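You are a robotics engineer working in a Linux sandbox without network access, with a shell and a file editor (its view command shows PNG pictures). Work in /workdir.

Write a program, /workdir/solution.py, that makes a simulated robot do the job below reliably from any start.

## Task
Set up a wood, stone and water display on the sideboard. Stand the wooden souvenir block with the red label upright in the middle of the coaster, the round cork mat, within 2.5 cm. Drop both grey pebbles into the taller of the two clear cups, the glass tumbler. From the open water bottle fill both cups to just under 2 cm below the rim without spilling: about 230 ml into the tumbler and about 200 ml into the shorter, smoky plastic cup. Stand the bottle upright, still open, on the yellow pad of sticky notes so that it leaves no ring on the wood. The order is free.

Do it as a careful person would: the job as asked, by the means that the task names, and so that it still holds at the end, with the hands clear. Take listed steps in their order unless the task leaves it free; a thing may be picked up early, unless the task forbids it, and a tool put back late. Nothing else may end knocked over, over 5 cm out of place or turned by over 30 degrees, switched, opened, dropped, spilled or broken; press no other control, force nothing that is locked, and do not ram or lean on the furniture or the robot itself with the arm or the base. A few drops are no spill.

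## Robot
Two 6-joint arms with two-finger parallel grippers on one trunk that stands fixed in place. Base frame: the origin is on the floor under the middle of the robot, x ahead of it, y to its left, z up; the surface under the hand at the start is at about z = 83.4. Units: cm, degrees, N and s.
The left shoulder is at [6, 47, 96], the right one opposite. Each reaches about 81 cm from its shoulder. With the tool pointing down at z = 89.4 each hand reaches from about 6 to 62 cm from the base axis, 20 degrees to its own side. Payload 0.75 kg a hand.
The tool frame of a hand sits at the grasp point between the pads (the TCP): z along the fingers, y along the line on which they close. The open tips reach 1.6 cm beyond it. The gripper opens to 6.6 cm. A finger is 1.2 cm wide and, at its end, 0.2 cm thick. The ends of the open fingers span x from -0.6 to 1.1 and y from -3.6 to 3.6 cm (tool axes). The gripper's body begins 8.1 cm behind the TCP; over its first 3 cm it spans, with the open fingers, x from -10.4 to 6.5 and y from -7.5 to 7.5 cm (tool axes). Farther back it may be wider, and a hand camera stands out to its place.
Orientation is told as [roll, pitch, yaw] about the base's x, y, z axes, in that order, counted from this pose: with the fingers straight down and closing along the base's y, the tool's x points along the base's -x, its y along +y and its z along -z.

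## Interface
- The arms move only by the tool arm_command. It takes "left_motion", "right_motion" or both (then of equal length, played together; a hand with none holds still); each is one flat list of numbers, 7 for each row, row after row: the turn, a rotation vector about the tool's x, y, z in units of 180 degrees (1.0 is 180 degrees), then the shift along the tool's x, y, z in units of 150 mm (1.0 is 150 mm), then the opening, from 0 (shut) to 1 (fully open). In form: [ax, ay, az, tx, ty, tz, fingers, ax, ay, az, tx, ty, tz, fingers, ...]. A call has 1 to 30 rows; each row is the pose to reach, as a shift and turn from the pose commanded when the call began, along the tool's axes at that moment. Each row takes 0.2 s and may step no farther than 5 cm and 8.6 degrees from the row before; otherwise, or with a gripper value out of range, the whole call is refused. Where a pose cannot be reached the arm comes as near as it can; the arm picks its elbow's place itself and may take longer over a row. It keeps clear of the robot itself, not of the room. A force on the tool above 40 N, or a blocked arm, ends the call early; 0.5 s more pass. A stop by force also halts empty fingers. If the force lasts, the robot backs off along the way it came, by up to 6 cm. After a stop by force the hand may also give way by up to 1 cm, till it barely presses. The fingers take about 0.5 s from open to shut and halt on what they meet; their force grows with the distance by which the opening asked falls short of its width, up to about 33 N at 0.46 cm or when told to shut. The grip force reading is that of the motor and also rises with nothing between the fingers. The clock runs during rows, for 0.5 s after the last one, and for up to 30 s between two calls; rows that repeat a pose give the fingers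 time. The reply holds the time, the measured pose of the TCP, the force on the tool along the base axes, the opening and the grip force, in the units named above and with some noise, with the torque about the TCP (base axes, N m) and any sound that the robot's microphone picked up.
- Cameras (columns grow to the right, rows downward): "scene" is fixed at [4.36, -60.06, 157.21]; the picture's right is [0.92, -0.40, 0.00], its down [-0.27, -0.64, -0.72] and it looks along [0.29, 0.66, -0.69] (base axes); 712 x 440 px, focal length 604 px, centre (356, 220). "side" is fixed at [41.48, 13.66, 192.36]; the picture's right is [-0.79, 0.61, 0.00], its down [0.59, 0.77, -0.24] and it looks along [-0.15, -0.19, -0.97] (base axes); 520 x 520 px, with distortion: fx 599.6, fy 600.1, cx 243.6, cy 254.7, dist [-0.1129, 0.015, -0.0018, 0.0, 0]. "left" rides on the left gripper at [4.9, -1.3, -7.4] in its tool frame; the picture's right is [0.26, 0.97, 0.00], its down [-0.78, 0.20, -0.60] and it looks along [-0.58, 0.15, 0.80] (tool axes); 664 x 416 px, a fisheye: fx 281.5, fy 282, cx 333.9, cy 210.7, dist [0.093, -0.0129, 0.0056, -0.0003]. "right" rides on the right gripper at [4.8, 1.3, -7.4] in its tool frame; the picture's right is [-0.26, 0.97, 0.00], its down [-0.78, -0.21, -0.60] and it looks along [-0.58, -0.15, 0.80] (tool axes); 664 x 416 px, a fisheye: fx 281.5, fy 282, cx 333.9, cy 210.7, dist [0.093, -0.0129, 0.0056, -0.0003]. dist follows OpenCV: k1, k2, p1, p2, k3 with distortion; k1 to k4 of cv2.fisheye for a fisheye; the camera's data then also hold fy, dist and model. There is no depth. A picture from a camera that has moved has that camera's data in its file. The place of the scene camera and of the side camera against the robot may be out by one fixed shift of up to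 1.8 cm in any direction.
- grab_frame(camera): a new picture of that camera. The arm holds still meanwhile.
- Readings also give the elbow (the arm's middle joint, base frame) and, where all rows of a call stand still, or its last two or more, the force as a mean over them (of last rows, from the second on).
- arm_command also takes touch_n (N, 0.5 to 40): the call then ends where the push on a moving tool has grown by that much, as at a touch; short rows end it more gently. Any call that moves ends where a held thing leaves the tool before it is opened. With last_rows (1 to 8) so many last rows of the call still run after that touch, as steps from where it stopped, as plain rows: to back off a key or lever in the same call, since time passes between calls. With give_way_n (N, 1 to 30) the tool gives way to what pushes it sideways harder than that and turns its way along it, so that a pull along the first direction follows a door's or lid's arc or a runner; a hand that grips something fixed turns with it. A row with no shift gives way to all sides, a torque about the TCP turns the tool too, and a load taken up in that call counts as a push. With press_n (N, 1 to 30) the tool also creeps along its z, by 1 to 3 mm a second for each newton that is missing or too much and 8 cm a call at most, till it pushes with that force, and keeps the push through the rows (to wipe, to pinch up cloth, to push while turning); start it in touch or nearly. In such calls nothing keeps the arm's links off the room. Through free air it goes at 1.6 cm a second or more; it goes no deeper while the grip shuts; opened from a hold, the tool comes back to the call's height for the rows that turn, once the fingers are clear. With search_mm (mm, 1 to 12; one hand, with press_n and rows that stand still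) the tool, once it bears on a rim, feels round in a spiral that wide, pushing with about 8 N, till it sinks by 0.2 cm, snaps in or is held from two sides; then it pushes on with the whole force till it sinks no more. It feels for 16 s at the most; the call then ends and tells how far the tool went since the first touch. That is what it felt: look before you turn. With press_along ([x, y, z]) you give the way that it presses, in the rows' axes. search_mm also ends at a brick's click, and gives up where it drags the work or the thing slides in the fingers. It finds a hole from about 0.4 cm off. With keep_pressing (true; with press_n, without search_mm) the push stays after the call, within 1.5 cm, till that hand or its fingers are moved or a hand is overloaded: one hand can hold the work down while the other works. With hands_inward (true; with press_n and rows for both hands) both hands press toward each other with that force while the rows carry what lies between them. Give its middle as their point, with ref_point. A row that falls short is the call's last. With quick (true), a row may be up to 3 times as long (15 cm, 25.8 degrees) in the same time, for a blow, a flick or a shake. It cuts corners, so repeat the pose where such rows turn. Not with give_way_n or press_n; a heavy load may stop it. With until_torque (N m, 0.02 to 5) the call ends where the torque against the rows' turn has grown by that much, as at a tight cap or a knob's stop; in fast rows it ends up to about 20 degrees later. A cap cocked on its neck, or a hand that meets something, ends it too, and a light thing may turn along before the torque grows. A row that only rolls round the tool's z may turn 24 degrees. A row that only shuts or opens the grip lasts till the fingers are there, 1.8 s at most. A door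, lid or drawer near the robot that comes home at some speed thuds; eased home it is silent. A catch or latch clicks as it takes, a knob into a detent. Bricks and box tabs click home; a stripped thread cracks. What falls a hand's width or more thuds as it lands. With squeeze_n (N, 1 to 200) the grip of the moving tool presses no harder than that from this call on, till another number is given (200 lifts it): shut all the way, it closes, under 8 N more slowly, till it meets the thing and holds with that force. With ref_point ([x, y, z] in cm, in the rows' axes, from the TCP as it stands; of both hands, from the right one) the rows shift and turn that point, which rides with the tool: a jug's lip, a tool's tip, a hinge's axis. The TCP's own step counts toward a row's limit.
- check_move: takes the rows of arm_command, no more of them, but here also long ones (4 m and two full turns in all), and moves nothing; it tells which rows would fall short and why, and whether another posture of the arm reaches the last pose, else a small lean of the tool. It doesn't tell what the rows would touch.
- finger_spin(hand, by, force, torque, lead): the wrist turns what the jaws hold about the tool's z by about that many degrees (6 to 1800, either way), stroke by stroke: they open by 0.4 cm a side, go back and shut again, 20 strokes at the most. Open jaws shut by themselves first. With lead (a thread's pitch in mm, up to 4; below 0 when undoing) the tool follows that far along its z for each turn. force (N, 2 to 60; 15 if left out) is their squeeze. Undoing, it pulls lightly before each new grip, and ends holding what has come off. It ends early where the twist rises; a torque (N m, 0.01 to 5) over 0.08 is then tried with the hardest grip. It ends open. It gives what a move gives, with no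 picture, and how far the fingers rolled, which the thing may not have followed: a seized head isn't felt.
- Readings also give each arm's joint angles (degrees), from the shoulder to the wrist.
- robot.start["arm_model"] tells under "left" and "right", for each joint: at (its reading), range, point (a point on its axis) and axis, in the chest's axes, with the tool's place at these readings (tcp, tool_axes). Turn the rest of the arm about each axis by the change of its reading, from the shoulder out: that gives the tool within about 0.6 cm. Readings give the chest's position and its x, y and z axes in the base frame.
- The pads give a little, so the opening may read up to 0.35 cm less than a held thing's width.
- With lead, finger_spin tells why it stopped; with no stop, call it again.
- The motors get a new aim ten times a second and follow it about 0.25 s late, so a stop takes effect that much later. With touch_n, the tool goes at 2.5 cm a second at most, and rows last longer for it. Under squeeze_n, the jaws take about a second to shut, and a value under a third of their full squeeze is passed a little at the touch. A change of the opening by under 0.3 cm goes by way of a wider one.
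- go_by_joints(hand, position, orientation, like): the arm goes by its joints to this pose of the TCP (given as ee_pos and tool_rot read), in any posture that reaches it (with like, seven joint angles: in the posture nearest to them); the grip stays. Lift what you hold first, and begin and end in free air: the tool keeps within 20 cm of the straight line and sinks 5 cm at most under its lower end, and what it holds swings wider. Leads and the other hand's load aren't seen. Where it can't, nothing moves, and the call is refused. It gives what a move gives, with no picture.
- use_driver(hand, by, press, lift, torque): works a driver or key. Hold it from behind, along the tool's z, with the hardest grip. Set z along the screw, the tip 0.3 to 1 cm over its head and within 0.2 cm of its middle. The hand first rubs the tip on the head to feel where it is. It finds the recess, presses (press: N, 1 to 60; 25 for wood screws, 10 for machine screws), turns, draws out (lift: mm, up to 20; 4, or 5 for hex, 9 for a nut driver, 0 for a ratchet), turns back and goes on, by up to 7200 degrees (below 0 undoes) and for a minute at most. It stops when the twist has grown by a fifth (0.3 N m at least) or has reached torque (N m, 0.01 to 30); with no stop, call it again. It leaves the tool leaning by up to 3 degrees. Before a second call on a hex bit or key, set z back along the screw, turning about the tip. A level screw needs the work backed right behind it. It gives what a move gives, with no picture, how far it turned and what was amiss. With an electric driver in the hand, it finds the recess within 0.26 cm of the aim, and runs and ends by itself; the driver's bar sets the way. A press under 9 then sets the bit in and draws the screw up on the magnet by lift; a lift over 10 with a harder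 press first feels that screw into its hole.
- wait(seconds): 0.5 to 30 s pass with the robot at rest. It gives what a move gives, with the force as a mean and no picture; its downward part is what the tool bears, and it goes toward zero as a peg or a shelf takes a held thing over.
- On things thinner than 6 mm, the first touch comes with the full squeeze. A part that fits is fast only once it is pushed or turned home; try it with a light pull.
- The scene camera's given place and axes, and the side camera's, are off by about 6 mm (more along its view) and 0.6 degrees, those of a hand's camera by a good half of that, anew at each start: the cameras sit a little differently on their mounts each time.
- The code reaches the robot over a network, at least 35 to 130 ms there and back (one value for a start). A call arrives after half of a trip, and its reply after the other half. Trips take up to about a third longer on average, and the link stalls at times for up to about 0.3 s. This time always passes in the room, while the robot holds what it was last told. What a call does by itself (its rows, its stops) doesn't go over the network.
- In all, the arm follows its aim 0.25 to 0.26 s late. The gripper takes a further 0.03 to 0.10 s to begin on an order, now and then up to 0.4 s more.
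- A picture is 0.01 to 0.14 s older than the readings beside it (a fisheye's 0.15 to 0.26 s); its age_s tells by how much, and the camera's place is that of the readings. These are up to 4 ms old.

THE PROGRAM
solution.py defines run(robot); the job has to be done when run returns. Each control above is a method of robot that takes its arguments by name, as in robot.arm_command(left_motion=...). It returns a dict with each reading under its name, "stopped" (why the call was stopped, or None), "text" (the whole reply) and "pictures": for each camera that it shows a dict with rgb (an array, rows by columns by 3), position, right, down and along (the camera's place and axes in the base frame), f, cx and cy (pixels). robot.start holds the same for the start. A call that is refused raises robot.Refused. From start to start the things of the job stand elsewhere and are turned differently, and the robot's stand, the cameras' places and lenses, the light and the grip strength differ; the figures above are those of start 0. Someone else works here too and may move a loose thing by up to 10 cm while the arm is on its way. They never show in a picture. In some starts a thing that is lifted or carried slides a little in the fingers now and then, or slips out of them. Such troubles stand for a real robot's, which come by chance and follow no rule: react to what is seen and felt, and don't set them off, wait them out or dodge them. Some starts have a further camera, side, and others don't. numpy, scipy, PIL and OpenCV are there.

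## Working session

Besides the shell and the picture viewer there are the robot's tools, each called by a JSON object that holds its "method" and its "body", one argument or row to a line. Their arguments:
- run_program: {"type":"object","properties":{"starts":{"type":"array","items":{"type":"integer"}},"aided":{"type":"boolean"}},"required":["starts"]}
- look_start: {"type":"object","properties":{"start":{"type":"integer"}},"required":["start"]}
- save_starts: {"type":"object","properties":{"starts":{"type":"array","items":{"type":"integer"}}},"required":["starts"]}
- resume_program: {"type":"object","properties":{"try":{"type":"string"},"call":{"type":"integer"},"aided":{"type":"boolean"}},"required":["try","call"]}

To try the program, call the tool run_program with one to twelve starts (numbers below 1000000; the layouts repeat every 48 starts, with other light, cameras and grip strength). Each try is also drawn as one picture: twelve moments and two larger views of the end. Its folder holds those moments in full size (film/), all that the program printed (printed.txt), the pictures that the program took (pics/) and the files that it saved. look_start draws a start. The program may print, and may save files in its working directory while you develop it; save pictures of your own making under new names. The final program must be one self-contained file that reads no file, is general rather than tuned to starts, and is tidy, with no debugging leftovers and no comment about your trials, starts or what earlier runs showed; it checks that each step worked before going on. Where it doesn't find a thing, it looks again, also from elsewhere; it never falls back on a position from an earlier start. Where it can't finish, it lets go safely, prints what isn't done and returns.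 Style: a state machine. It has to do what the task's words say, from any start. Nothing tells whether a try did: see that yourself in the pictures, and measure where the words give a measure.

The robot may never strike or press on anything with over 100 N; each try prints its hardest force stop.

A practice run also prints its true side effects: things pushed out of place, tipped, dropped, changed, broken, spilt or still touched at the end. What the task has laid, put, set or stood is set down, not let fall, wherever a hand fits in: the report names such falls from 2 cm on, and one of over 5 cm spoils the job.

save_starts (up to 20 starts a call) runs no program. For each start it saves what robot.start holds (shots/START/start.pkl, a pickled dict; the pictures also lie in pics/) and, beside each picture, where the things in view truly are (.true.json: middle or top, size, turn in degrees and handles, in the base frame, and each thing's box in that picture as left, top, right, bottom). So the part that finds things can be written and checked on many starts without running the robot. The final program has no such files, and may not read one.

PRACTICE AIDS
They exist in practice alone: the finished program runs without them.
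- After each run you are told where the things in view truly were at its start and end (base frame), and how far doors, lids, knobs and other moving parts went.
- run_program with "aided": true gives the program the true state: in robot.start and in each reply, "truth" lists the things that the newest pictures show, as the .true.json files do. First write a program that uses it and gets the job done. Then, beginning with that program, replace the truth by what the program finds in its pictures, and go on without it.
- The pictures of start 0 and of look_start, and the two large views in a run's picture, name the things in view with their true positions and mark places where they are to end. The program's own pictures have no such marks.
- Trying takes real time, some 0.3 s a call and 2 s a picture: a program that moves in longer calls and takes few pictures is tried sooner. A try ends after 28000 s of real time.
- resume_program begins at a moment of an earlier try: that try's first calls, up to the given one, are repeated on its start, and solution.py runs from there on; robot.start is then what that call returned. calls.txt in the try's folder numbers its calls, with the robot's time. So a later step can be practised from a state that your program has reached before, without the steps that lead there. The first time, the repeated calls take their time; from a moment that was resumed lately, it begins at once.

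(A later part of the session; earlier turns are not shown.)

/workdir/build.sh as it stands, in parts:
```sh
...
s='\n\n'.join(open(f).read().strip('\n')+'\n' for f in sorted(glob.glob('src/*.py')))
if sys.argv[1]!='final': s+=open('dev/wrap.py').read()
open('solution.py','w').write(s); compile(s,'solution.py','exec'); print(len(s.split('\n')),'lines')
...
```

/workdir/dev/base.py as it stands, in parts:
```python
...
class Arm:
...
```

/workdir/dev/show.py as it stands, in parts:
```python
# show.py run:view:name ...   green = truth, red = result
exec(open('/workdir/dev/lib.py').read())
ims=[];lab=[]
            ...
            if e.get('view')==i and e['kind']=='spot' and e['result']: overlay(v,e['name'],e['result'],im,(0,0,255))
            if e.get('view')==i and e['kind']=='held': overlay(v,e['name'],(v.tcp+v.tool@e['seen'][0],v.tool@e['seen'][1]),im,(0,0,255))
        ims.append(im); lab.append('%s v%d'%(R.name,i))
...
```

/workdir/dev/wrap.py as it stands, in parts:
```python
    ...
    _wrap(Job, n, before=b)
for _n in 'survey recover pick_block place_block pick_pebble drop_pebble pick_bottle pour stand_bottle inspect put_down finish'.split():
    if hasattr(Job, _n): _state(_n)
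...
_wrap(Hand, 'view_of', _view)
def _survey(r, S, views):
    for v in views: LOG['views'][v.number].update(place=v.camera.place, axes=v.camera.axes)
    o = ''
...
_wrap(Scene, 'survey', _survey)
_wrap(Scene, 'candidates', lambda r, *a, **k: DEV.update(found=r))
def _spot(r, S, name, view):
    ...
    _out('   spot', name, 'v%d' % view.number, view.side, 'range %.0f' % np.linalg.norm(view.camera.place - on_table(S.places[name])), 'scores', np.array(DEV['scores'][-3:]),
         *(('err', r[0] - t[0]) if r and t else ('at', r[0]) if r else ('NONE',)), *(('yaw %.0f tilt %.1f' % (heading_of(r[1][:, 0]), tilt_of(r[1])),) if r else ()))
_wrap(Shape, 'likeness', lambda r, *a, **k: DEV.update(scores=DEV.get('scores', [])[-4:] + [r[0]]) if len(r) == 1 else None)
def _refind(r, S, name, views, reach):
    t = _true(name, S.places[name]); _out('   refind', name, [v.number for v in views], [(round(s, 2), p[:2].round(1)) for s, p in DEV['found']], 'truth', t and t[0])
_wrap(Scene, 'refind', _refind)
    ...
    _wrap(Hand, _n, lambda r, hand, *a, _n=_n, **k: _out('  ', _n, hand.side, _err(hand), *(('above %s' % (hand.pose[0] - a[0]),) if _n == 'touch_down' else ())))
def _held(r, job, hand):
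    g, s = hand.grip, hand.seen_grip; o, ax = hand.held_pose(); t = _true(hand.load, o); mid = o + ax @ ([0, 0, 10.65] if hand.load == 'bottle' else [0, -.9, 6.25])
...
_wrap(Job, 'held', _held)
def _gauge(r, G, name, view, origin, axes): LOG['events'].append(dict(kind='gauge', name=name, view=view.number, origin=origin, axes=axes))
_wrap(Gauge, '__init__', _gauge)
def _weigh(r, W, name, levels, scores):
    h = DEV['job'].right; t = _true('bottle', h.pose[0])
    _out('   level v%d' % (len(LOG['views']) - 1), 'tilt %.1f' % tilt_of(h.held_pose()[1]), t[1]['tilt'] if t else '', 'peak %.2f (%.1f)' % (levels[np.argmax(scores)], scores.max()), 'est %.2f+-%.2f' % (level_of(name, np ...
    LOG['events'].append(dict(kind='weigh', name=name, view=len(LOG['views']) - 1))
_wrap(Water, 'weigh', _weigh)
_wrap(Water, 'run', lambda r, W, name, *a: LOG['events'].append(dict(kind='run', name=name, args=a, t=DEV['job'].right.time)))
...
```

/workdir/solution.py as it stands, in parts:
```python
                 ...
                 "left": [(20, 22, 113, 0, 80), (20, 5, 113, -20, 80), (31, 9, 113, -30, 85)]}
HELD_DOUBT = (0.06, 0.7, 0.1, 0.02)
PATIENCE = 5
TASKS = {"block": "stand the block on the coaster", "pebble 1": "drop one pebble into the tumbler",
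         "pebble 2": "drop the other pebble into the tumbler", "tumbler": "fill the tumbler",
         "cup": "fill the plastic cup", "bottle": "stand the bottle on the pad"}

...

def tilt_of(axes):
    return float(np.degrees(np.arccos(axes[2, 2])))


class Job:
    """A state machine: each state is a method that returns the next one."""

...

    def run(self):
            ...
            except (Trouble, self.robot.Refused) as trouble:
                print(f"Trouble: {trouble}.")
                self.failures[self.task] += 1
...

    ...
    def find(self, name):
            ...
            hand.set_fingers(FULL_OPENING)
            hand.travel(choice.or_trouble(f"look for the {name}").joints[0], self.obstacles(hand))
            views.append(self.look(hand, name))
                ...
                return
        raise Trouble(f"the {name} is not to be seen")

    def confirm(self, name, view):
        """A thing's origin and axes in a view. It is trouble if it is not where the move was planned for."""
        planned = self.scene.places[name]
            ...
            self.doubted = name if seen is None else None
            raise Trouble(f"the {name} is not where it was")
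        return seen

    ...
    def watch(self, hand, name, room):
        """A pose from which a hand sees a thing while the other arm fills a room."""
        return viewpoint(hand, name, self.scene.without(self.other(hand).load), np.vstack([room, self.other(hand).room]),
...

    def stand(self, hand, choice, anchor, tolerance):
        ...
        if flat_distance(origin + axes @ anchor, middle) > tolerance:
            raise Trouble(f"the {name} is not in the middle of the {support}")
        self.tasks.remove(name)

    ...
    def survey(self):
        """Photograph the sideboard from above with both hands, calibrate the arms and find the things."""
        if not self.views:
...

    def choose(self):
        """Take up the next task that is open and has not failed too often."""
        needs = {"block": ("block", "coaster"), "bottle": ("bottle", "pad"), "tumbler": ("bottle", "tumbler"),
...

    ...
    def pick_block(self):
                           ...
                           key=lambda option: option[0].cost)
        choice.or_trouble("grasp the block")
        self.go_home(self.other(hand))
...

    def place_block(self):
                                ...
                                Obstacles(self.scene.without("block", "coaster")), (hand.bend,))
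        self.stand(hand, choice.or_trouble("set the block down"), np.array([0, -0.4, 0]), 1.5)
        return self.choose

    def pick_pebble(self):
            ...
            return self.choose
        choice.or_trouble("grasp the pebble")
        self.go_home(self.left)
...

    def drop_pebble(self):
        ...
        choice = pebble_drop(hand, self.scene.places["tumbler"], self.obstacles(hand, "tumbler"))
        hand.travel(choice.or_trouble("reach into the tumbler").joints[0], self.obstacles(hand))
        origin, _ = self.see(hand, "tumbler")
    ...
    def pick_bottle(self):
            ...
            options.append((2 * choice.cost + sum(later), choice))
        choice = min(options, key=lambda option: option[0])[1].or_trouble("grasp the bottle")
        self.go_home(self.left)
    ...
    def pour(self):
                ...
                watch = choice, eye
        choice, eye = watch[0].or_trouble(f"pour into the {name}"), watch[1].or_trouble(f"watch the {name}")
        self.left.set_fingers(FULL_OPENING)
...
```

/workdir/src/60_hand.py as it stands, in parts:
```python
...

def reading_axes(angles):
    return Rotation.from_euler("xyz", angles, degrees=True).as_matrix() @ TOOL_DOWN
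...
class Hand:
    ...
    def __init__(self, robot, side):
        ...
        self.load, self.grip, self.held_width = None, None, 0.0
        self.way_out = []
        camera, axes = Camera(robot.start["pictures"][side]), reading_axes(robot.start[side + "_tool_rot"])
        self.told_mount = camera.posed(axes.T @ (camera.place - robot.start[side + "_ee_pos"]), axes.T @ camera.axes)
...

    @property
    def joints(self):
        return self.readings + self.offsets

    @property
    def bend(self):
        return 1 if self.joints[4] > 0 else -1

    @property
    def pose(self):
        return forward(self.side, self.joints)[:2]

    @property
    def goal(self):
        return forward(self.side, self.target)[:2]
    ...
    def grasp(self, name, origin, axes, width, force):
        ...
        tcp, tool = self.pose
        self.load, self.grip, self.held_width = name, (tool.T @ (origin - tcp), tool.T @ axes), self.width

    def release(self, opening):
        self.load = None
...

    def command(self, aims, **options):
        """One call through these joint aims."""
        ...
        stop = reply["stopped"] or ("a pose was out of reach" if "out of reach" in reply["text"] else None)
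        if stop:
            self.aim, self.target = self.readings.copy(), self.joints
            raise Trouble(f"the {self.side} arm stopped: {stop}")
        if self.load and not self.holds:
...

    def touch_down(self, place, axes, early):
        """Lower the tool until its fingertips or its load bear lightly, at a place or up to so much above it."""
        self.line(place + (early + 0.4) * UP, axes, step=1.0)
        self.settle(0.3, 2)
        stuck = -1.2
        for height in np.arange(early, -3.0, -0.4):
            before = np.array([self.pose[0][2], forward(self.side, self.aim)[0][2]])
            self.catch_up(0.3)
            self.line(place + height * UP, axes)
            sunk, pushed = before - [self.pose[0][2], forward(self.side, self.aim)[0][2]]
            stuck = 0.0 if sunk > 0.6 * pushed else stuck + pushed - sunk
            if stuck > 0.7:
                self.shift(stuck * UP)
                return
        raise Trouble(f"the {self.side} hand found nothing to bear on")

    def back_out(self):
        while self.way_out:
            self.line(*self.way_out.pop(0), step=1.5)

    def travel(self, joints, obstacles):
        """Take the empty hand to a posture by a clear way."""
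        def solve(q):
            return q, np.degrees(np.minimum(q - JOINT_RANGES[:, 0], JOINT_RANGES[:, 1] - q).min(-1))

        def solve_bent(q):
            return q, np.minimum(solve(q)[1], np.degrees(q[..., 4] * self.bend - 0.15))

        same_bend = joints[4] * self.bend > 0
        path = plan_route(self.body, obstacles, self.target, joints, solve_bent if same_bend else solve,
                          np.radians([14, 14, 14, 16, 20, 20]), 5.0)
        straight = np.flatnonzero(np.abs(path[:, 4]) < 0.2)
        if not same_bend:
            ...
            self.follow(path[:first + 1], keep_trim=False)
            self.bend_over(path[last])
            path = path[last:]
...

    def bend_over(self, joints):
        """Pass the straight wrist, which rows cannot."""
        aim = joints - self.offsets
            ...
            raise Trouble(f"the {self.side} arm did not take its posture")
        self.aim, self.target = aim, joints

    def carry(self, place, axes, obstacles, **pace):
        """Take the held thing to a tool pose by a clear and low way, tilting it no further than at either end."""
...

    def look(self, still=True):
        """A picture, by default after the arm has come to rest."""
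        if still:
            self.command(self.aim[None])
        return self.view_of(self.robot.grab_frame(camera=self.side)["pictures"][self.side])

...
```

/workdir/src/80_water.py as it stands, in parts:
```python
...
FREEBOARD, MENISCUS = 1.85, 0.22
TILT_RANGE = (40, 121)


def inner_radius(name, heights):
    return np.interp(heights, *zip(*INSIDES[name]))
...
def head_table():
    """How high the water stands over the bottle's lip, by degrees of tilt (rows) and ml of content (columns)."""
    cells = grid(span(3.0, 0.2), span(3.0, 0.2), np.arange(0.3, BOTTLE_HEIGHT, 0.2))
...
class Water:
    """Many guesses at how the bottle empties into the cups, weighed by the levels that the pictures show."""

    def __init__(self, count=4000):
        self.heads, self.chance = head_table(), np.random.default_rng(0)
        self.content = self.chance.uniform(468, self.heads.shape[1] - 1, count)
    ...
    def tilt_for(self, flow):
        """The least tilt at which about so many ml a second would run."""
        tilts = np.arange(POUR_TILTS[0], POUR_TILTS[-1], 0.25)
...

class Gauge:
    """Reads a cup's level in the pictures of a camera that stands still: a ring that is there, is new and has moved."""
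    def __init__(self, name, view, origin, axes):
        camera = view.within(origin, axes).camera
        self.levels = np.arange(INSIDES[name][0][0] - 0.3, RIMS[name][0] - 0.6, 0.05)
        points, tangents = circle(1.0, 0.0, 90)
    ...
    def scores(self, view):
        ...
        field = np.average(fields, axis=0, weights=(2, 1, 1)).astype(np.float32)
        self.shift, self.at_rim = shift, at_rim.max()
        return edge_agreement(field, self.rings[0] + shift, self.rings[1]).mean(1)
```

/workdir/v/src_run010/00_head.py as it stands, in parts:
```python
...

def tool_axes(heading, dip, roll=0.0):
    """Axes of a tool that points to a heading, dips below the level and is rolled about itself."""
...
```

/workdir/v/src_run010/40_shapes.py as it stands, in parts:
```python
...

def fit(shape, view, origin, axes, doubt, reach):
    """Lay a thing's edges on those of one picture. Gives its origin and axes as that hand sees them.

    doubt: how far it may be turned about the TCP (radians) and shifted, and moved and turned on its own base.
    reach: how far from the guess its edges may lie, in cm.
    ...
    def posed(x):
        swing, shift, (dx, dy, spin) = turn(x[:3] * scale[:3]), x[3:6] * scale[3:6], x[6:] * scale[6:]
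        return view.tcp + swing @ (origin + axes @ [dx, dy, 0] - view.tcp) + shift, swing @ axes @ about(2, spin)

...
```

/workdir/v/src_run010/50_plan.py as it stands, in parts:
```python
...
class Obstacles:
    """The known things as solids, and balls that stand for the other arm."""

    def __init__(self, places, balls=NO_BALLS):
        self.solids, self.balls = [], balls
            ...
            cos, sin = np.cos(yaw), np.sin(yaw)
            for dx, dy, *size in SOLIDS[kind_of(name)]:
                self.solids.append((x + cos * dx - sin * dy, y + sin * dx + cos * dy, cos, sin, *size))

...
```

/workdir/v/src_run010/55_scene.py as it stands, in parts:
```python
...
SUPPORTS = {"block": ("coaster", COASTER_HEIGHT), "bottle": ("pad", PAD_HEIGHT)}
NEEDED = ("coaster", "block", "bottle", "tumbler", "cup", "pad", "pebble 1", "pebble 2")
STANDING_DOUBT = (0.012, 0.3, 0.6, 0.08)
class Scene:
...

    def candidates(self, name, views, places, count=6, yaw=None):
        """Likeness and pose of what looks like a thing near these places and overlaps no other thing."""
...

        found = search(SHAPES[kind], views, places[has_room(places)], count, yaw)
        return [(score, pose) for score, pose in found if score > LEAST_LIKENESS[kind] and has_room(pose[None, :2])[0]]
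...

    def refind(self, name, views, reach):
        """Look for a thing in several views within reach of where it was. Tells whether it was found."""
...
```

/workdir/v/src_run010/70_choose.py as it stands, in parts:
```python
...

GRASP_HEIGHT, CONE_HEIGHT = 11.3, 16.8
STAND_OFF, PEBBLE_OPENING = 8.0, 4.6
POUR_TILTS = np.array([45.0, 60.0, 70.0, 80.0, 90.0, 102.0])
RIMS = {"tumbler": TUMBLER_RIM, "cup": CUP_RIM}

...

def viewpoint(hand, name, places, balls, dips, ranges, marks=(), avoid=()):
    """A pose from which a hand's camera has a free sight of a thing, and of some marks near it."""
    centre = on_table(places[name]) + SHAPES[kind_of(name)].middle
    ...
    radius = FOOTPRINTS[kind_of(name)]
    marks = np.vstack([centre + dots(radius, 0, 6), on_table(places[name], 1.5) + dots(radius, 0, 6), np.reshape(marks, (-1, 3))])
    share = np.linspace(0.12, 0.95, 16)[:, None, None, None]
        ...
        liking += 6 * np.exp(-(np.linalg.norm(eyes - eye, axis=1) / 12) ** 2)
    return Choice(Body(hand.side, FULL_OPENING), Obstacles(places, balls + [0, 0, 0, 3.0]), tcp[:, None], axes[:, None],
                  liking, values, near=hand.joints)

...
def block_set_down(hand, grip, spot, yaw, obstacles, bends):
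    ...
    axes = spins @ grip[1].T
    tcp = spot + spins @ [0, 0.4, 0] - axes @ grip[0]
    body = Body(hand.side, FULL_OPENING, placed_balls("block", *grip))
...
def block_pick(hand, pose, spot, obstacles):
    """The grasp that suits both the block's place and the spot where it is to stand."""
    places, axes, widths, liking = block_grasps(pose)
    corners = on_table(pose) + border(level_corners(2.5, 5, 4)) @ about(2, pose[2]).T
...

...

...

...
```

```bash
cd /workdir && python - <<'E'
def sub(p,*pairs):
    s=open(p).read()
    for a,b in pairs:
        assert s.count(a)==1,(p,a,s.count(a)); s=s.replace(a,b)
    open(p,'w').write(s)
sub('src/70_choose.py',('GRASP_HEIGHT, CONE_HEIGHT = 11.3, 16.8','GRASP_HEIGHT, CONE_HEIGHT = 10.0, 16.8'),
 ('def viewpoint(hand, name, places, balls, dips, ranges, marks=(), avoid=()):\n    """A pose from which a hand\'s camera has a free sight of a thing, and of some marks near it."""',
  'def viewpoint(hand, name, places, balls, dips, ranges, avoid=(), vague=None):\n    """A pose from which a hand\'s camera has a free sight of a thing, far from the places to avoid."""'),
 (', dots(radius, 0, 6), np.reshape(marks, (-1, 3))])' if 0 else ' + dots(radius, 0, 6), np.reshape(marks, (-1, 3))])',' + dots(radius, 0, 6)])'),
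 ('''    return Choice(Body(hand.side, FULL_OPENING), Obstacles(places, balls + [0, 0, 0, 3.0]), tcp[:, None], axes[:, None],
                  liking, values, near=hand.joints)''','''    return Choice(Body(hand.side, FULL_OPENING), Obstacles(places, balls + [0, 0, 0, 3.0], vague), tcp[:, None],
                  axes[:, None], liking, values, near=hand.joints)'''))
sub('src/50_plan.py',('''    """The known things as solids, and balls that stand for the other arm."""

    def __init__(self, places, balls=NO_BALLS):''','''    """The known things as solids, and balls that stand for the other arm. A vague thing may be anywhere near."""

    def __init__(self, places, balls=NO_BALLS, vague=None):'''),
 ('''            for dx, dy, *size in SOLIDS[kind_of(name)]:
                self.solids.append((x + cos * dx - sin * dy, y + sin * dx + cos * dy, cos, sin, *size))''',
  '''            for dx, dy, half_x, half_y, radius, bottom, top in SOLIDS[kind_of(name)]:
                self.solids.append((x + cos * dx - sin * dy, y + sin * dx + cos * dy, cos, sin, half_x, half_y,
                                    radius + 10.0 * (name == vague), bottom, top))'''))
sub('src/40_shapes.py',('def fit(shape, view, origin, axes, doubt, reach):','def fit(shape, view, origin, axes, pivot, doubt, reach):'),
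 ('doubt: how far it may be turned about the TCP (radians)','doubt: how far it may be turned about the pivot (radians)'),
 ('return view.tcp + swing @ (origin + axes @ [dx, dy, 0] - view.tcp) + shift','return pivot + swing @ (origin + axes @ [dx, dy, 0] - pivot) + shift'))
s=open('src/40_shapes.py').read()
s+='''

def best_fit(shape, view, guesses, pivot, doubt, reach):
    """Likeness, origin and axes of the best of the fits from several guesses. The first guess is favoured."""
    frames = [fit(shape, view, *guess, pivot, doubt, reach) for guess in guesses]
    scores = np.array([shape.likeness([view.within(*frame)], np.zeros((1, 3)), 0.1)[0] for frame in frames])
    best = int(np.argmax(scores + 0.05 * (np.arange(len(scores)) == 0)))
    return scores[best], *frames[best]
'''
open('src/40_shapes.py','w').write(s)

s=open('src/55_scene.py').read()
s=s[:s.index('    def refind')]+'''    def put(self, name, origin, axes):
        self.places[name] = np.r_[origin[:2], np.radians(heading_of(axes[:, 0]))]

    def refind(self, name, views, reach, unturned=False):
        """Look for a thing in views within reach of where it was. Tells whether it was found."""
        pose, found = self.places[name], []
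        yaw = pose[2] if unturned and name == "block" else None
        for base in {0.0, self.base_of(name, pose)}:
            raised = [view.within(on_table([0, 0], base), np.eye(3)) for view in views]
            found += self.candidates(name, raised, self.around(name, reach), yaw)
        if found:
            self.places[name] = max(found, key=lambda entry: entry[0])[1]
        return bool(found)

    def spot(self, name, view):
        """A thing's origin and axes as a hand sees them, if the view shows it about where it should be."""
        shape, (origin, axes) = SHAPES[kind_of(name)], self.frame(name)
        steps = span(7.0 if name == "block" else 1.5, 0.5)
        poses = [np.zeros(3)] + [pose for _, pose in search(shape, [view.within(origin, axes)], grid(steps, steps), 2, 0)]
        guesses = [(origin + axes @ [x, y, 0], axes @ about(2, yaw)) for x, y, yaw in poses]
        score, *frame = best_fit(shape, view, guesses, view.tcp, STANDING_DOUBT, 0.4)
        return frame if score > LEAST_CLOSE_LIKENESS[kind_of(name)] else None

    def pebbles_inside(self, view):
        """How many pebbles a view from above shows on the tumbler's bottom."""
        origin, axes = self.spot("tumbler", view) or self.frame("tumbler")
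        views = [view.within(origin + INSIDES["tumbler"][0][0] * UP, axes)]
        poses = grid(span(2.6, 0.2), span(2.6, 0.2), [0.0])
        poses = poses[np.hypot(poses[:, 0], poses[:, 1]) < 2.6]
        best = peaks(poses, SHAPES["pebble"].likeness(views, poses, 0.12), 1.6, 2)
        return int((SHAPES["pebble"].likeness(views, np.array(best), 0.12) > 0.34).sum())
'''
s=s.replace('def candidates(self, name, views, places, count=6, yaw=None):','def candidates(self, name, views, places, yaw=None):').replace('places[has_room(places)], count, yaw)','places[has_room(places)], 6, yaw)')
open('src/55_scene.py','w').write(s)

s=open('src/60_hand.py').read()
a=s.index('    def touch_down'); b=s.index('    def back_out')
s=s[:a]+'''    def touch_down(self, place, axes, early):
        """Lower the tool until its fingertips or its load bear lightly, at a place or up to so much above it.

        The joints' friction also holds the tool for a while, so a halt well above the place has to last longer.
        """
        self.line(place + (early + 0.4) * UP, axes, step=1.0)
        self.settle(0.3, 2)
        stuck = 0.0
        for height in np.arange(early, -4.0, -0.4):
            before = np.array([self.pose[0][2], forward(self.side, self.aim)[0][2]])
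            self.catch_up(0.3)
            self.line(place + height * UP, axes)
            sunk, pushed = before - [self.pose[0][2], forward(self.side, self.aim)[0][2]]
            stuck = 0.0 if sunk > 0.6 * pushed else stuck + pushed - sunk
            enough = np.interp(self.pose[0][2] - place[2], [0.6, 1.6], [0.7, 2.8])
            if (stuck > enough and self.force[2] > 7.5) or (stuck > 0.7 and self.force[2] > 22):
                self.shift(min(stuck, 1.6) * UP)
                return
        raise Trouble(f"the {self.side} hand found nothing to bear on")

    def rise(self, height, obstacles):
        """Go straight up to a height over the sideboard, or as far as the arm and the room allow."""
        place, axes = self.goal
        places = place + np.arange(1.0, TABLE + height - place[2])[:, None] * UP
        if len(places):
            joints, spare = inverse(self.side, places, np.broadcast_to(axes, places.shape + (3,)), self.bend)
            floor = min(obstacles.gap(self.body, self.target), 2.0) - 0.3
            fine = np.cumprod((spare > 3) & (obstacles.gap(self.body, joints) > floor)).astype(bool)
            if fine.any():
                self.follow(joints[fine], step=2.0)

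'''+s[b:]
s=s.replace('self.bend_over(path[last])','self.take_posture(path[last])').replace('''    def bend_over(self, joints):
        """Pass the straight wrist, which rows cannot."""''','''    def take_posture(self, joints):
        """Go by the joints: this passes the straight wrist, which rows cannot, and makes the commanded pose known."""''')
s=s.replace('''        self.aim, self.target = aim, joints

''','''        self.aim, self.target, self.halted = aim, joints, False

''').replace('''        if stop:
            self.aim, self.target = self.readings.copy(), self.joints
''','''        if stop:
            self.aim, self.target, self.halted = self.readings.copy(), self.joints, True
''').replace('''            self.aim, self.target = self.readings.copy(), self.joints
            raise Trouble(f"the {self.side} arm did not''','''            self.aim, self.target, self.halted = self.readings.copy(), self.joints, True
            raise Trouble(f"the {self.side} arm did not''')
s=s.replace('''        self.way_out = []
        camera''','''        self.way_out, self.way_in, self.halted = [], [], False
        camera''')
s=s.replace('''        self.load, self.grip, self.held_width = name, (tool.T @ (origin - tcp), tool.T @ axes), self.width
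''','''        self.load, self.grip, self.held_width = name, (tool.T @ (origin - tcp), tool.T @ axes), self.width
        self.way_in, self.way_out = self.way_out, []
''')
s=s.replace('''    def command(self''','''    @property
    def tilt(self):
        return tilt_of(self.held_pose()[1])

    def check_grip(self, view):
        """Learn from a view, its own or the other hand's, how the held thing has slid or turned in the fingers."""
        tcp, tool = (view.tcp, view.tool) if view.side == self.side else self.pose
        origin, axes = tcp + tool @ self.grip[0], tool @ self.grip[1]
        guesses = [(origin - slide * axes[:, 2], axes) for slide in (0.0, 0.8, 1.6, 2.4)]
        score, origin, axes = best_fit(SHAPES[self.load], view, guesses, tcp, HELD_DOUBT, 0.6)
        if score > LEAST_CLOSE_LIKENESS[self.load]:
            self.grip = tool.T @ (origin - tcp), tool.T @ axes

    def command(self''')
s=s.replace('''def reading_axes''','''HELD_DOUBT = (0.06, 0.7, 0.1, 0.02)


def reading_axes''')
open('src/60_hand.py','w').write(s)
sub('src/00_head.py',('def tool_axes','''def tilt_of(axes):
    return float(np.degrees(np.arccos(min(axes[2, 2], 1.0))))


def tool_axes'''))
E
cat > src/80_water.py.new <<'E'
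# ---------------------------------------------------------------- water

# Each cup's inside: the height and radius of its bottom and of its rim.
INSIDES = {"tumbler": ((1.35, 3.38), (TUMBLER_RIM[0], 3.72)), "cup": ((0.4, 3.35), (CUP_RIM[0], 3.65))}
FREEBOARD, MENISCUS = 1.85, 0.25
TILT_RANGE = (40, 121)


def inner_radius(name, heights):
    return np.interp(heights, *zip(*INSIDES[name]))


def volume_at(name, level):
    (bottom, low), high = INSIDES[name][0], inner_radius(name, level)
    return np.pi * (level - bottom) * (low * low + low * high + high * high) / 3


def level_of(name, volume):
    heights = np.linspace(INSIDES[name][0][0], INSIDES[name][1][0], 50)
    return np.interp(volume, volume_at(name, heights), heights)


def head_table():
    """How high the water stands over the bottle's lip, by degrees of tilt (rows) and ml of content (columns)."""
    cells = grid(span(3.0, 0.2), span(3.0, 0.2), np.arange(0.3, BOTTLE_HEIGHT, 0.2))
    cells = cells[np.hypot(cells[:, 0], cells[:, 1]) < np.interp(cells[:, 2], [13.3, 19.3], [3.08, 1.1])]
    along, across = cells[:, 2] - BOTTLE_HEIGHT, cells[:, 0] - 1.1
    return np.array([np.sort(along * np.cos(tilt) - across * np.sin(tilt))[::125]
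                     for tilt in np.radians(np.arange(*TILT_RANGE))], np.float32)


class Water:
    """Many guesses at how the bottle empties into the cups, weighed by the levels that the pictures show.

    A guess has the bottle's content, the error of its tilt, the ease of its outflow and what each cup has got.
    """

    def __init__(self, count=4000):
        self.heads, self.chance, self.count = head_table(), np.random.default_rng(0), count
        self.content = self.chance.uniform(470, self.heads.shape[1] - 1, count)
        self.bias = self.scatter(1.0)
        self.ease = 22 * np.exp(self.chance.normal(0, 0.3, count))
        self.poured = {name: np.zeros(count) for name in INSIDES}

    def scatter(self, size):
        """Mostly small changes, and a few large ones."""
        return size * self.chance.standard_t(3, self.count).clip(-8, 8)

    def doubt_tilt(self):
        self.bias = 0.5 * self.bias + self.scatter(1.2)

    def flows(self, tilt):
        rows = np.clip(tilt + self.bias, TILT_RANGE[0], TILT_RANGE[1] - 1) - TILT_RANGE[0]
        columns = np.clip(self.content, 0, self.heads.shape[1] - 1)
        return self.ease * np.maximum(sample(self.heads, np.c_[columns, rows]), 0) ** 1.5

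    def run(self, name, tilts, seconds):
        """Let time pass, toward the end of which the tilt goes from one value to another."""
        ramp = seconds - 0.25 - np.array([0.25 + abs(tilts[1] - tilts[0]) / 35, 0])
        for moment in np.arange(0.05, seconds, 0.1):
            out = np.minimum(0.1 * self.flows(np.interp(moment, ramp, tilts)), self.content)
            self.content -= out
            self.poured[name] += out

    def weigh(self, name, levels, scores, calm):
        """Keep the guesses whose level a picture bears out. A calm surface tells more than a ruffled one."""
        blurred = self.poured[name] + self.scatter(6.0 if calm else 2.5)
        weights = np.exp((24 if calm else 12) * np.interp(level_of(name, blurred), levels, scores))
        kept = self.chance.choice(self.count, self.count, p=weights / weights.sum())
        self.poured = {cup: poured[kept] for cup, poured in self.poured.items()}
        self.poured[name] = blurred[kept].clip(0)
        self.content = self.content[kept] + self.scatter(1.0)
        self.bias = self.bias[kept] + self.scatter(0.25)
        self.ease = self.ease[kept] * np.exp(self.scatter(0.04))

    def running(self, name):
        """Whether enough may have run into a cup to be seen."""
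        return np.quantile(self.poured[name], 0.85) > 20

    def missing(self, name):
        return volume_at(name, RIMS[name][0] - FREEBOARD) - float(np.median(self.poured[name]))

    def tilt_for(self, flow):
        """The least tilt at which about so many ml a second would run."""
        tilts = np.arange(POUR_TILTS[0], POUR_TILTS[-1], 0.25)
        flows = np.array([self.flows(tilt)[:400].mean() for tilt in tilts])
        return float(tilts[np.argmax(flows >= flow)] if flows.max() >= flow else tilts[-1])


E
python - <<'E'
s=open('/workdir/src/80_water.py').read(); g=s[s.index('class Gauge'):]
g=g.replace('''        self.shift, self.at_rim = shift, at_rim.max()
        return edge_agreement(field, self.rings[0] + shift, self.rings[1]).mean(1)
''','''        scores = edge_agreement(field, self.rings[0] + shift, self.rings[1]).mean(1)
        return np.where(self.levels > self.levels[0] + 1.0, scores, SHALLOW_SCORE)
''').replace("INSIDES[name][0][0] - 0.3, RIMS","INSIDES[name][0][0] - 0.3, RIMS")
n=open('/workdir/src/80_water.py.new').read().replace('TILT_RANGE = (40, 121)\n',"TILT_RANGE = (40, 121)\n# Shallow water cannot be told from a cup's bottom, so it scores between a clear ring and none.\nSHALLOW_SCORE = 0.27\n")
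open('/workdir/src/80_water.py','w').write(n+g)
import os; os.remove('/workdir/src/80_water.py.new')
E
cat > src/90_job.py <<'E'
# ---------------------------------------------------------------- the job

# Poses high over the sideboard: x, y and z of the TCP, and the tool's heading and dip.
HOMES = {"left": (24, 44, 117, 0, 85), "right": (26, -46, 117, 0, 85)}
SURVEYS = (
    {"right": [(28, -46, 116, 0, 85), (28, -30, 116, 0, 85), (28, -14, 116, 0, 85), (26, -3, 113, 10, 78),
               (36, -13, 114, 0, 85), (37, -26, 115, 0, 88), (37, -42, 115, 0, 88)],
     "left": [(26, 30, 116, 0, 85), (26, 14, 116, 0, 85), (26, 3, 113, -10, 78)]},
    {"right": [(20, -38, 113, 15, 80), (20, -20, 113, 0, 80), (31, -9, 113, -30, 85), (35, -34, 113, 30, 85)],
     "left": [(20, 22, 113, 0, 80), (20, 5, 113, -20, 80), (31, 9, 113, -30, 85)]},
)
PATIENCE = 5
HOVER = 3.5
# Each task's wording, the thing that it moves and the thing that it needs for that.
TASKS = {"block": ("stand the block on the coaster", "block", "coaster"),
         "pebble 1": ("drop one pebble into the tumbler", "pebble 1", "tumbler"),
         "pebble 2": ("drop the other pebble into the tumbler", "pebble 2", "tumbler"),
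         "tumbler": ("fill the tumbler", "bottle", "tumbler"),
         "cup": ("fill the plastic cup", "bottle", "cup"),
         "bottle": ("stand the bottle on the pad", "bottle", "pad")}
# The point of a thing that is to stand on the middle of its support, and how far off it may be.
ANCHORS = {"block": (BLOCK_ANCHOR, 1.6), "bottle": (np.zeros(3), 1.2)}


def pose_of(values):
    return np.array(values[:3], float), tool_axes(*values[3:])


class Job:
    """A state machine: each state is a method that returns the next one."""

    def __init__(self, robot):
        self.robot = robot
        self.left, self.right = self.hands = Hand(robot, "left"), Hand(robot, "right")
        self.scene, self.water = Scene(), Water()
        self.views, self.surveys = [], list(SURVEYS)
        self.tasks, self.task, self.doubted = list(TASKS), None, None
        self.failures = dict.fromkeys([None, *TASKS], 0)
        self.pour_way = self.gauge = None

    def run(self):
        state = self.survey
        while state:
            try:
                state = state()
            except (Trouble, self.robot.Refused) as trouble:
                print(f"Trouble: {trouble}.")
                self.failures[self.task] += 1
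                state = self.recover if self.failures[self.task] < 2 * PATIENCE else None
        for task in self.tasks:
            print(f"Not done: {TASKS[task][0]}.")

    # -------------------------------------------------------- means that the states share

    def other(self, hand):
        return self.left if hand is self.right else self.right

    def holder_of(self, name):
        return next((hand for hand in self.hands if hand.load == name), None)

    def standing(self, *without):
        """The places of the things that no hand holds."""
        return self.scene.without(self.left.load, self.right.load, *without)

    def obstacles(self, hand, *without):
        return Obstacles(self.standing(*without), self.other(hand).room, self.doubted)

    def go_home(self, hand):
        home = inverse(hand.side, *pose_of(HOMES[hand.side]), 1)[0]
        if not hand.load and np.abs(hand.target - home).max() > 0.15:
            hand.travel(home, self.obstacles(hand))

    def uncovered(self, view, name):
        """A view for finding a thing, without what may lie over it or is being carried."""
        flat = SHAPES[kind_of(name)].middle[2] < 1
        for cover in LOAD_BALLS:
            holder = self.holder_of(cover)
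            if cover != name and (holder or (flat and cover in self.scene.places)):
                view = view.hiding(cover, *(holder.held_pose() if holder else self.scene.frame(cover)))
        return view

    def find(self, name, tries=(0, 13, 13, 20, 30)):
        """Look for a thing from one place after another, each time within a reach. Tells whether it was found."""
        views = []
        for reach in tries:
            options = [(viewpoint(hand, name, self.standing() | {name: self.scene.places[name]}, self.other(hand).room,
                                  [70, 60, 80, 50, 40], [30, 36, 42, 49, 55], [view.camera.place for view in views],
                                  self.doubted), hand) for hand in self.hands if hand.load not in LOAD_BALLS]
            choice, hand = min(options, key=lambda option: option[0].cost)
            if not hand.load:
                hand.set_fingers(FULL_OPENING)
            hand.travel(choice.or_trouble(f"look for the {name}").joints[0], self.obstacles(hand))
            views.append(self.uncovered(hand.look(), name))
            if reach and self.scene.refind(name, views, reach, unturned=len(views) < 4):
                return True
        return False

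    def confirm(self, name, view, within=2.0):
        """A thing's origin and axes in a view. It is trouble if it is not where the move was planned for."""
        seen = self.scene.spot(name, self.uncovered(view, name))
        if seen is None or flat_distance(seen[0], self.scene.places[name]) > within:
            self.doubted = name
            raise Trouble(f"the {name} is not where it was")
        self.scene.put(name, *seen)
        return seen

    def watch_pose(self, hand, name, room):
        """A pose from which a hand sees a thing while the other arm fills a room."""
        return viewpoint(hand, name, self.standing(), np.vstack([room, self.other(hand).room]),
                         [52, 45, 60, 36], [22, 26, 30, 35, 40, 46, 52])

    def post(self, hand, choice, name):
        hand.set_fingers(FULL_OPENING)
        hand.travel(choice.or_trouble(f"watch the {name}").joints[0], self.obstacles(hand))

    def hover(self, hand, choice):
        """Bring the held thing over its support, with the other hand watching. Gives that hand's view."""
        watcher, support = self.other(hand), SUPPORTS[hand.load][0]
        self.post(watcher, self.watch_pose(watcher, support, Body(hand.side, FULL_OPENING).room(choice.joints)), support)
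        hand.carry(choice.places[0] + HOVER * UP, choice.axes[0], self.obstacles(hand), step=2.0, swing=5.0)
        hand.settle(0.4)
        return watcher.look()

    def set_down(self, hand, origin, axes, way_out):
        """Stand the held thing at a pose, let go and leave by steps from there."""
        name, (place, tool) = hand.load, hand.tool_for(origin, axes)
        hand.touch_down(place, tool, 2.4)
        self.scene.put(name, *hand.held_pose())
        hand.way_out = [(hand.pose[0] + step, tool) for step in way_out]
        hand.release(FULL_OPENING if name in LOAD_BALLS else PEBBLE_OPENING)
        hand.back_out()

    def tip(self, tilt, swing):
        """Tilt the bottle over the cup, and reckon what runs out meanwhile."""
        hand, name = self.right, self.task
        tilts = np.linspace(tilt_of(hand.goal[1] @ hand.grip[1]), tilt, 8)[1:]
        before, then = hand.tilt, hand.time
        hand.catch_up(0.5)
        hand.follow(hand.solve(*pouring_poses(hand.grip, name, self.scene.places[name], self.pour_way, tilts)), swing=swing)
        self.water.run(name, (before, hand.tilt), hand.time - then)

    # -------------------------------------------------------- states that look and decide

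    def survey(self):
        """Photograph the sideboard from above with both hands, calibrate the arms and find the things."""
        self.views = self.views or [hand.view_of(self.robot.start["pictures"][hand.side]) for hand in self.hands]
        poses = self.surveys.pop(0)
        for hand in (self.right, self.left):
            for values in poses[hand.side]:
                hand.line(*pose_of(values))
                self.views.append(hand.look())
            hand.line(*pose_of(HOMES[hand.side]))
        for hand, offsets in zip(self.hands, calibrate_arms(self.views).values()):
            hand.target, hand.offsets = hand.target + offsets - hand.offsets, offsets
        self.scene.survey(self.views)
        missing = [name for name in NEEDED if name not in self.scene.places]
        if missing:
            print(f"Not seen: {', '.join(missing)}.")
        return self.survey if missing and self.surveys else self.choose

    def choose(self):
        """Take up the next task that is open and has not failed too often."""
        self.task = next((task for task in self.tasks if self.failures[task] < PATIENCE
                          and all(name in self.scene.places for name in TASKS[task][1:])), None)
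        thing = self.task and TASKS[self.task][1]
        if any(hand.load not in (None, thing) for hand in self.hands):
            self.task = None
            return self.put_back
        if not self.task:
            return self.finish
        if not self.holder_of(thing):
            return {"block": self.pick_block, "pebble": self.pick_pebble, "bottle": self.pick_bottle}[kind_of(thing)]
        return {"block": self.place_block, "pebble": self.drop_pebble, "tumbler": self.aim_bottle,
                "cup": self.aim_bottle, "bottle": self.place_bottle}[kind_of(self.task)]

    def recover(self):
        """Come to a safe pose after trouble, and look for what is not where it was thought to be."""
        for hand in self.hands:
            if hand.load and not hand.holds:
                self.doubted, hand.way_out = hand.load, []
                self.scene.put(hand.load, *hand.held_pose())
                hand.release(FULL_OPENING)
            if hand.load == "bottle" and hand.tilt > POUR_TILTS[0] + 5 and self.task in RIMS:
                self.tip(POUR_TILTS[0], 6.0)
            if not hand.load and hand.opening == 0:
                hand.set_fingers(PEBBLE_OPENING if kind_of(self.task or "block") == "pebble" else FULL_OPENING)
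            hand.back_out()
            if self.doubted or hand.halted:
                hand.rise(29.0 if self.doubted == "bottle" else 22.0, Obstacles(self.standing(self.doubted),
                                                                               self.other(hand).room))
            if hand.halted and hand.load not in LOAD_BALLS:
                hand.take_posture(hand.target)
        if self.doubted and self.failures[self.task] < PATIENCE:
            if not self.find(self.doubted):
                raise Trouble(f"the {self.doubted} is not to be seen")
        self.doubted = None
        return self.survey if self.surveys and not self.scene.places else self.choose

    def check_stand(self):
        """See that the thing that was set down stands on the middle of its support."""
        name = self.task
        support, (anchor, tolerance) = SUPPORTS[name][0], ANCHORS[name]
        if not self.find(name):
            raise Trouble(f"the {name} is not to be seen")
        origin, axes = self.scene.frame(name)
        if flat_distance(origin + axes @ anchor, self.scene.places[support]) > tolerance:
            raise Trouble(f"the {name} is not in the middle of the {support}")
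        self.tasks.remove(name)
        return self.choose

    def put_back(self):
        """Return a held thing whose task is given up to where it was taken from."""
        hand = self.left if self.left.load else self.right
        frame = self.scene.frame(hand.load)
        place, tool = hand.tool_for(*frame)
        self.go_home(self.other(hand))
        hand.carry(place + HOVER * UP, tool, self.obstacles(hand), step=2.0, swing=5.0)
        self.set_down(hand, *frame, [back - place for back, _ in hand.way_in])
        return self.choose

    def finish(self):
        for hand in self.hands:
            self.go_home(hand)

    # -------------------------------------------------------- the block

    def pick_block(self):
        pose, spot = self.scene.places["block"], on_table(self.scene.places["coaster"], COASTER_HEIGHT)
        obstacles = Obstacles(self.scene.without("block", "coaster"))
        choice, hand = min(((block_pick(hand, pose, spot, obstacles), hand) for hand in self.hands),
                           key=lambda option: option[0].cost)
        choice.or_trouble("grasp the block")
        self.go_home(self.other(hand))
        hand.set_fingers(FULL_OPENING)
        hand.travel(choice.joints[0], self.obstacles(hand))
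        origin, axes = self.confirm("block", hand.look())
        place, tool, width, _ = (column[choice.values] for column in block_grasps(self.scene.places["block"]))
        place = place + (origin[2] - TABLE) * UP
        hand.way_out = [(place - STAND_OFF * tool[:, 2], tool)]
        for back in (STAND_OFF / 2, 0.0):
            hand.line(place - back * tool[:, 2], tool, step=1.5)
            hand.settle()
        hand.grasp("block", origin, axes, (width - 0.7, width + 0.7), 200)
        hand.shift(HOVER * UP, step=1.0)
        hand.settle(0.5)
        return self.place_block

    def place_block(self):
        hand = self.holder_of("block")
        yaw = np.radians(heading_of(hand.held_pose()[1][:, 0]))
        choice = block_set_down(hand, hand.grip, on_table(self.scene.places["coaster"], COASTER_HEIGHT), yaw,
                                Obstacles(self.standing("coaster")), (hand.bend,)).or_trouble("set the block down")
        view = self.hover(hand, choice)
        hand.check_grip(view)
        middle, axes = self.confirm("coaster", view)[0] + COASTER_HEIGHT * UP, about(2, choice.values)
        self.set_down(hand, middle - axes @ BLOCK_ANCHOR, axes, choice.places[1:] - choice.places[0])
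        return self.check_stand

    # -------------------------------------------------------- the pebbles

    def pick_pebble(self):
        hand, name = self.right, self.task
        choice = pebble_pick(hand, self.scene.places[name], Obstacles(self.scene.without(name)))
        if choice.cost > 30 and "bottle" in self.tasks and self.failures["bottle"] < PATIENCE and "pad" in self.scene.places:
            if pebble_pick(hand, self.scene.places[name], Obstacles(self.scene.without(name, "bottle"))).cost < 30:
                self.tasks.sort(key=lambda task: task != "bottle")
                return self.choose
        choice.or_trouble("grasp the pebble")
        self.go_home(self.left)
        hand.set_fingers(PEBBLE_OPENING)
        hand.travel(choice.joints[0], self.obstacles(hand))
        tool = choice.axes[0]
        origin, axes = self.confirm(name, hand.look())
        place = origin - tool @ [0.45, 0, 1.6] + 0.3 * np.hypot(*tool[:2, 2]) * UP
        hand.way_out = [(place - STAND_OFF * tool[:, 2], tool)]
        hand.line(place + UP - 2.5 * tool[:, 2], tool, step=1.5)
        hand.settle(0.3, 2)
        hand.touch_down(place, tool, 0.8)
        hand.grasp(name, origin, axes, (1.0, 3.2), 20)
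        hand.shift(UP, step=0.8)
        hand.line(*hand.way_in[0], step=1.5)
        return self.drop_pebble

    def drop_pebble(self):
        hand, name = self.right, self.task
        self.go_home(self.left)
        choice = pebble_drop(hand, self.scene.places["tumbler"], self.obstacles(hand, "tumbler"))
        hand.travel(choice.or_trouble("reach into the tumbler").joints[0], self.obstacles(hand))
        origin, tool = self.confirm("tumbler", hand.look())[0], choice.axes[0]
        place = origin + (TUMBLER_RIM[0] - 0.8) * UP - tool @ [0.45, 0, 0]
        hand.way_out = [(place - STAND_OFF * tool[:, 2], tool)]
        hand.line(place - 3.5 * tool[:, 2], tool, step=1.5)
        hand.settle()
        hand.line(place, step=1.0)
        hand.settle(0.3)
        hand.release(hand.held_width + 1.0)
        self.scene.put(name, origin, np.eye(3))
        hand.back_out()
        return self.check_pebble

    def check_pebble(self):
        """See the pebble in the tumbler, or else make sure that it does not lie beside it."""
        name = self.task
        due = 3 - sum(kind_of(task) == "pebble" for task in self.tasks)
        if self.scene.pebbles_inside(self.right.look()) < due and self.find(name, (0, 0, 13)):
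            raise Trouble("the pebble fell beside the tumbler")
        del self.scene.places[name]
        self.tasks.remove(name)
        return self.choose

    # -------------------------------------------------------- the bottle

    def bottle_pick(self):
        """The grasp that suits the bottle's place and all that is still to be done with it."""
        places, obstacles, options = self.scene.places, Obstacles(self.scene.without("bottle")), []
        for dip, bend in itertools.product((10, 20), (1, -1)):
            grip = bottle_grip(dip)
            choice = bottle_stand(grip, self.scene.frame("bottle")[0], obstacles, bend)
            later = [pour_choice(grip, name, places[name], obstacles, bend).cost
                     for name in RIMS if name in self.tasks and name in places]
            if "pad" in places:
                later.append(bottle_stand(grip, on_table(places["pad"], PAD_HEIGHT), obstacles, bend).cost)
            options.append((2 * choice.cost + sum(later), choice))
        return min(options, key=lambda option: option[0])[1].or_trouble("grasp the bottle")

    def pick_bottle(self):
        """The fingers hardly span the bottle, so they come in at its cone and slide down."""
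        hand, choice = self.right, self.bottle_pick()
        self.go_home(self.left)
        hand.set_fingers(FULL_OPENING)
        hand.travel(choice.joints[-1], self.obstacles(hand))
        tool = choice.axes[0]
        for height in (CONE_HEIGHT, 14.5):
            origin, axes = self.confirm("bottle", hand.look())
            cone = origin + CONE_HEIGHT * axes[:, 2]
            hand.way_out = [(cone, tool), (cone + choice.places[2] - choice.places[1], tool)]
            hand.line(origin + height * axes[:, 2], tool, step=1.2)
            hand.settle(0.12)
        hand.line(origin + GRASP_HEIGHT * axes[:, 2], step=0.5)
        hand.settle(0.2, 2)
        if "bottle" not in self.tasks:
            self.tasks.append("bottle")
        axes = axes @ about(2, choice.values - self.scene.places["bottle"][2])
        self.scene.put("bottle", origin, axes)
        hand.grasp("bottle", origin, axes, (5.4, 6.4), 200)
        hand.shift(HOVER * UP, step=0.8)
        hand.settle(0.5)
        return self.choose

    def aim_bottle(self):
        """Bring the bottle's lip over a cup, from a side that leaves the other hand a good view of the level."""
        hand, name, others = self.right, self.task, self.standing()
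        hand.check_grip(hand.look())
        options = []
        for _ in range(4):
            ways = [choice.values[0] for choice, _ in options]
            choice = pour_choice(hand.grip, name, others[name], Obstacles(others), hand.bend, ways)
            options.append((choice, self.watch_pose(self.left, name, hand.body.room(choice.joints[[0, 2, 4, 5]]))))
        choice, eye = min(options, key=lambda option: option[0].cost + option[1].cost)
        self.pour_way = choice.or_trouble(f"pour into the {name}").values
        self.post(self.left, eye, name)
        self.confirm(name, self.left.look())
        hand.carry(choice.places[0], choice.axes[0], self.obstacles(hand), step=1.5, swing=3.5)
        hand.settle(0.4)
        hand.check_grip(hand.look())
        view = self.left.look()
        self.gauge = Gauge(name, view, *self.confirm(name, view))
        self.water.doubt_tilt()
        return self.pour

    def pour(self):
        """Keep a thin stream running, which dwindles as the level nears its mark."""
        hand, name, water = self.right, self.task, self.water
        self.tip(max(water.tilt_for(1.5) - 2, POUR_TILTS[0]), 3.0)
        for count in range(1, 61):
            missing = water.missing(name)
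            if missing < 3:
                break
            self.tip(min(water.tilt_for(np.clip(missing / 3, 5.5, 15)), hand.tilt + 2.5), 8.0)
            if count % (3 if missing > 70 else 2) == 0 and water.running(name) and water.missing(name) > 8:
                water.weigh(name, self.gauge.levels, self.gauge.scores(self.left.look(still=False)), calm=False)
        self.tip(hand.tilt - 14, 8.0)
        if water.missing(name) > 10:
            raise Trouble(f"the {name} does not fill")
        return self.check_level

    def check_level(self):
        """Read the level once the water is calm, and top the cup up if it is short."""
        self.right.rest(1.5)
        self.water.weigh(self.task, self.gauge.levels, self.gauge.scores(self.left.look(still=False)), calm=True)
        if self.water.missing(self.task) > 7 and self.failures[self.task] < PATIENCE - 1:
            self.failures[self.task] += 1
            return self.pour
        self.tip(POUR_TILTS[0], 4.0)
        self.tasks.remove(self.task)
        return self.choose

    def place_bottle(self):
        """The watching hand is far from the pad, so its view counts less than the earlier ones."""
        hand, known = self.right, on_table(self.scene.places["pad"], PAD_HEIGHT)
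        choice = bottle_stand(hand.grip, known, Obstacles(self.standing()), hand.bend)
        seen = self.confirm("pad", self.hover(hand, choice.or_trouble("stand the bottle on the pad")), 1.4)[0]
        middle = known + 0.25 * (seen - known) * [1, 1, 0]
        self.scene.places["pad"][:2] = middle[:2]
        hand.check_grip(hand.look())
        self.set_down(hand, middle, about(2, choice.values), choice.places[1:] - choice.places[0])
        return self.check_stand


def run(robot):
    Job(robot).run()
E
python - <<'E'
def sub(p,*pairs):
    s=open(p).read()
    for a,b in pairs:
        assert s.count(a)>=1,(p,a,s.count(a)); s=s.replace(a,b)
    open(p,'w').write(s)
import os; os.chdir('/workdir')
sub('src/70_choose.py',('def bottle_stand(side, grip','def bottle_stand(grip'),('def pour_choice(side, grip','def pour_choice(grip'),
 ('Choice(Body(side, FULL_OPENING), obstacles, np.stack','Choice(Body("right", FULL_OPENING), obstacles, np.stack'),('body = Body(side, 6.0','body = Body("right", 6.0'),
 ('spot + spins @ [0, 0.4, 0] - axes','spot - spins @ BLOCK_ANCHOR - axes'),('np.c_[np.arange(len(widths)), widths], (bend,)','np.arange(len(places)), (bend,)'),('    places, axes, widths, liking = block_grasps(pose)','    places, axes, _, liking = block_grasps(pose)'),
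 ('RIMS = {','BLOCK_ANCHOR = np.array([0.0, -0.4, 0.0])\nRIMS = {'))
sub('src/60_hand.py',('    def look(self, still=True):','''    def rest(self, seconds):
        self.command(np.array([self.aim] * max(round((seconds - 0.5) / 0.2), 1)))

    def look(self, still=True):'''),('            self.command(self.aim[None])\n','            self.rest(0.7)\n'))
s=open('dev/wrap.py').read()
a=s.index('def _held('); b=s.index('def _gauge(')
s=s[:a]+'''def _held(r, hand, view):
    g, s = DEV['grip'], hand.grip; o, ax = hand.held_pose(); t = _true(hand.load, o); mid = o + ax @ ([0, 0, 10.65] if hand.load == 'bottle' else [0, -.9, 6.25])
    LOG['events'].append(dict(kind='held', name=hand.load, view=view.number, grip=g, seen=s, frame=(o, ax)))
    _out('   held v%d' % view.number, np.array(DEV['scores'][-4:]), 'change', g[1].T @ (s[0] - g[0]), np.degrees(turn_of(g[1].T @ s[1])).round(1), 'tilt %.1f' % tilt_of(ax), 'w %.2f' % hand.width, *(('true tilt', t[1]['tilt'], 'centre err', mid - t[1]['centre']) if t else ()))
_wrap(Hand, 'check_grip', _held, lambda hand, view: DEV.update(grip=hand.grip))
_wrap(Scene, 'pebbles_inside', lambda r, S, view: _out('   inside v%d' % view.number, r))
'''+s[b:]
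s=s.replace("'survey recover pick_block place_block pick_pebble drop_pebble pick_bottle pour stand_bottle inspect put_down finish'","'survey recover pick_block place_block pick_pebble drop_pebble check_pebble pick_bottle aim_bottle pour check_level place_bottle check_stand put_back finish'")
s=s.replace('def _weigh(r, W, name, levels, scores):','def _weigh(r, W, name, levels, scores, calm):').replace("'peak %.2f (%.1f)'","'peak %.2f (%.2f)'").replace("'bias %.1f ease %.0f content %.0f' % (W.bias.mean(), W.ease.mean(), W.content.mean()), _err(h))","'bias %.1f ease %.0f content %.0f' % (W.bias.mean(), W.ease.mean(), W.content.mean()), 'prior %.2f' % DEV['prior'], 'calm' if calm else '')")
s=s.replace("_wrap(Water, 'weigh', _weigh)","_wrap(Water, 'weigh', _weigh, lambda W, name, *a, **k: DEV.update(prior=level_of(name, np.median(W.poured[name]))))")
s=s.replace('def _refind(r, S, name, views, reach):','def _refind(r, S, name, views, reach, **k):').replace("[(round(s, 2), p[:2].round(1)) for s, p in DEV['found']]","DEV.pop('found'), '->', S.places[name]")
s=s.replace("DEV.update(found=r)","DEV.update(found=(DEV.get('found', '') if DEV['state'] != 'survey' else '') + ''.join(' %.2f%s' % (s, p.round(1)) for s, p in r[:3]) + ';')")
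s=s.replace("def _survey(r, S, views):","def _survey(r, S, views):\n    DEV.pop('found')")
s=s.replace("*(('err', r[0] - t[0]) if r and t else ('at', r[0]) if r else ('NONE',))","*(('err', r[0] - t[0]) if r and t else ('at', r[0], 'by', r[0] - S.frame(name)[0]) if r else ('NONE',))")
open('dev/wrap.py','w').write(s)
s=open('dev/show.py').read().replace("(v.tcp+v.tool@e['seen'][0],v.tool@e['seen'][1])","e['frame']"); open('dev/show.py','w').write(s)
E
./build.sh && python -c "import solution"; python --version
```

```text
1952 lines
Python 3.13.15
```

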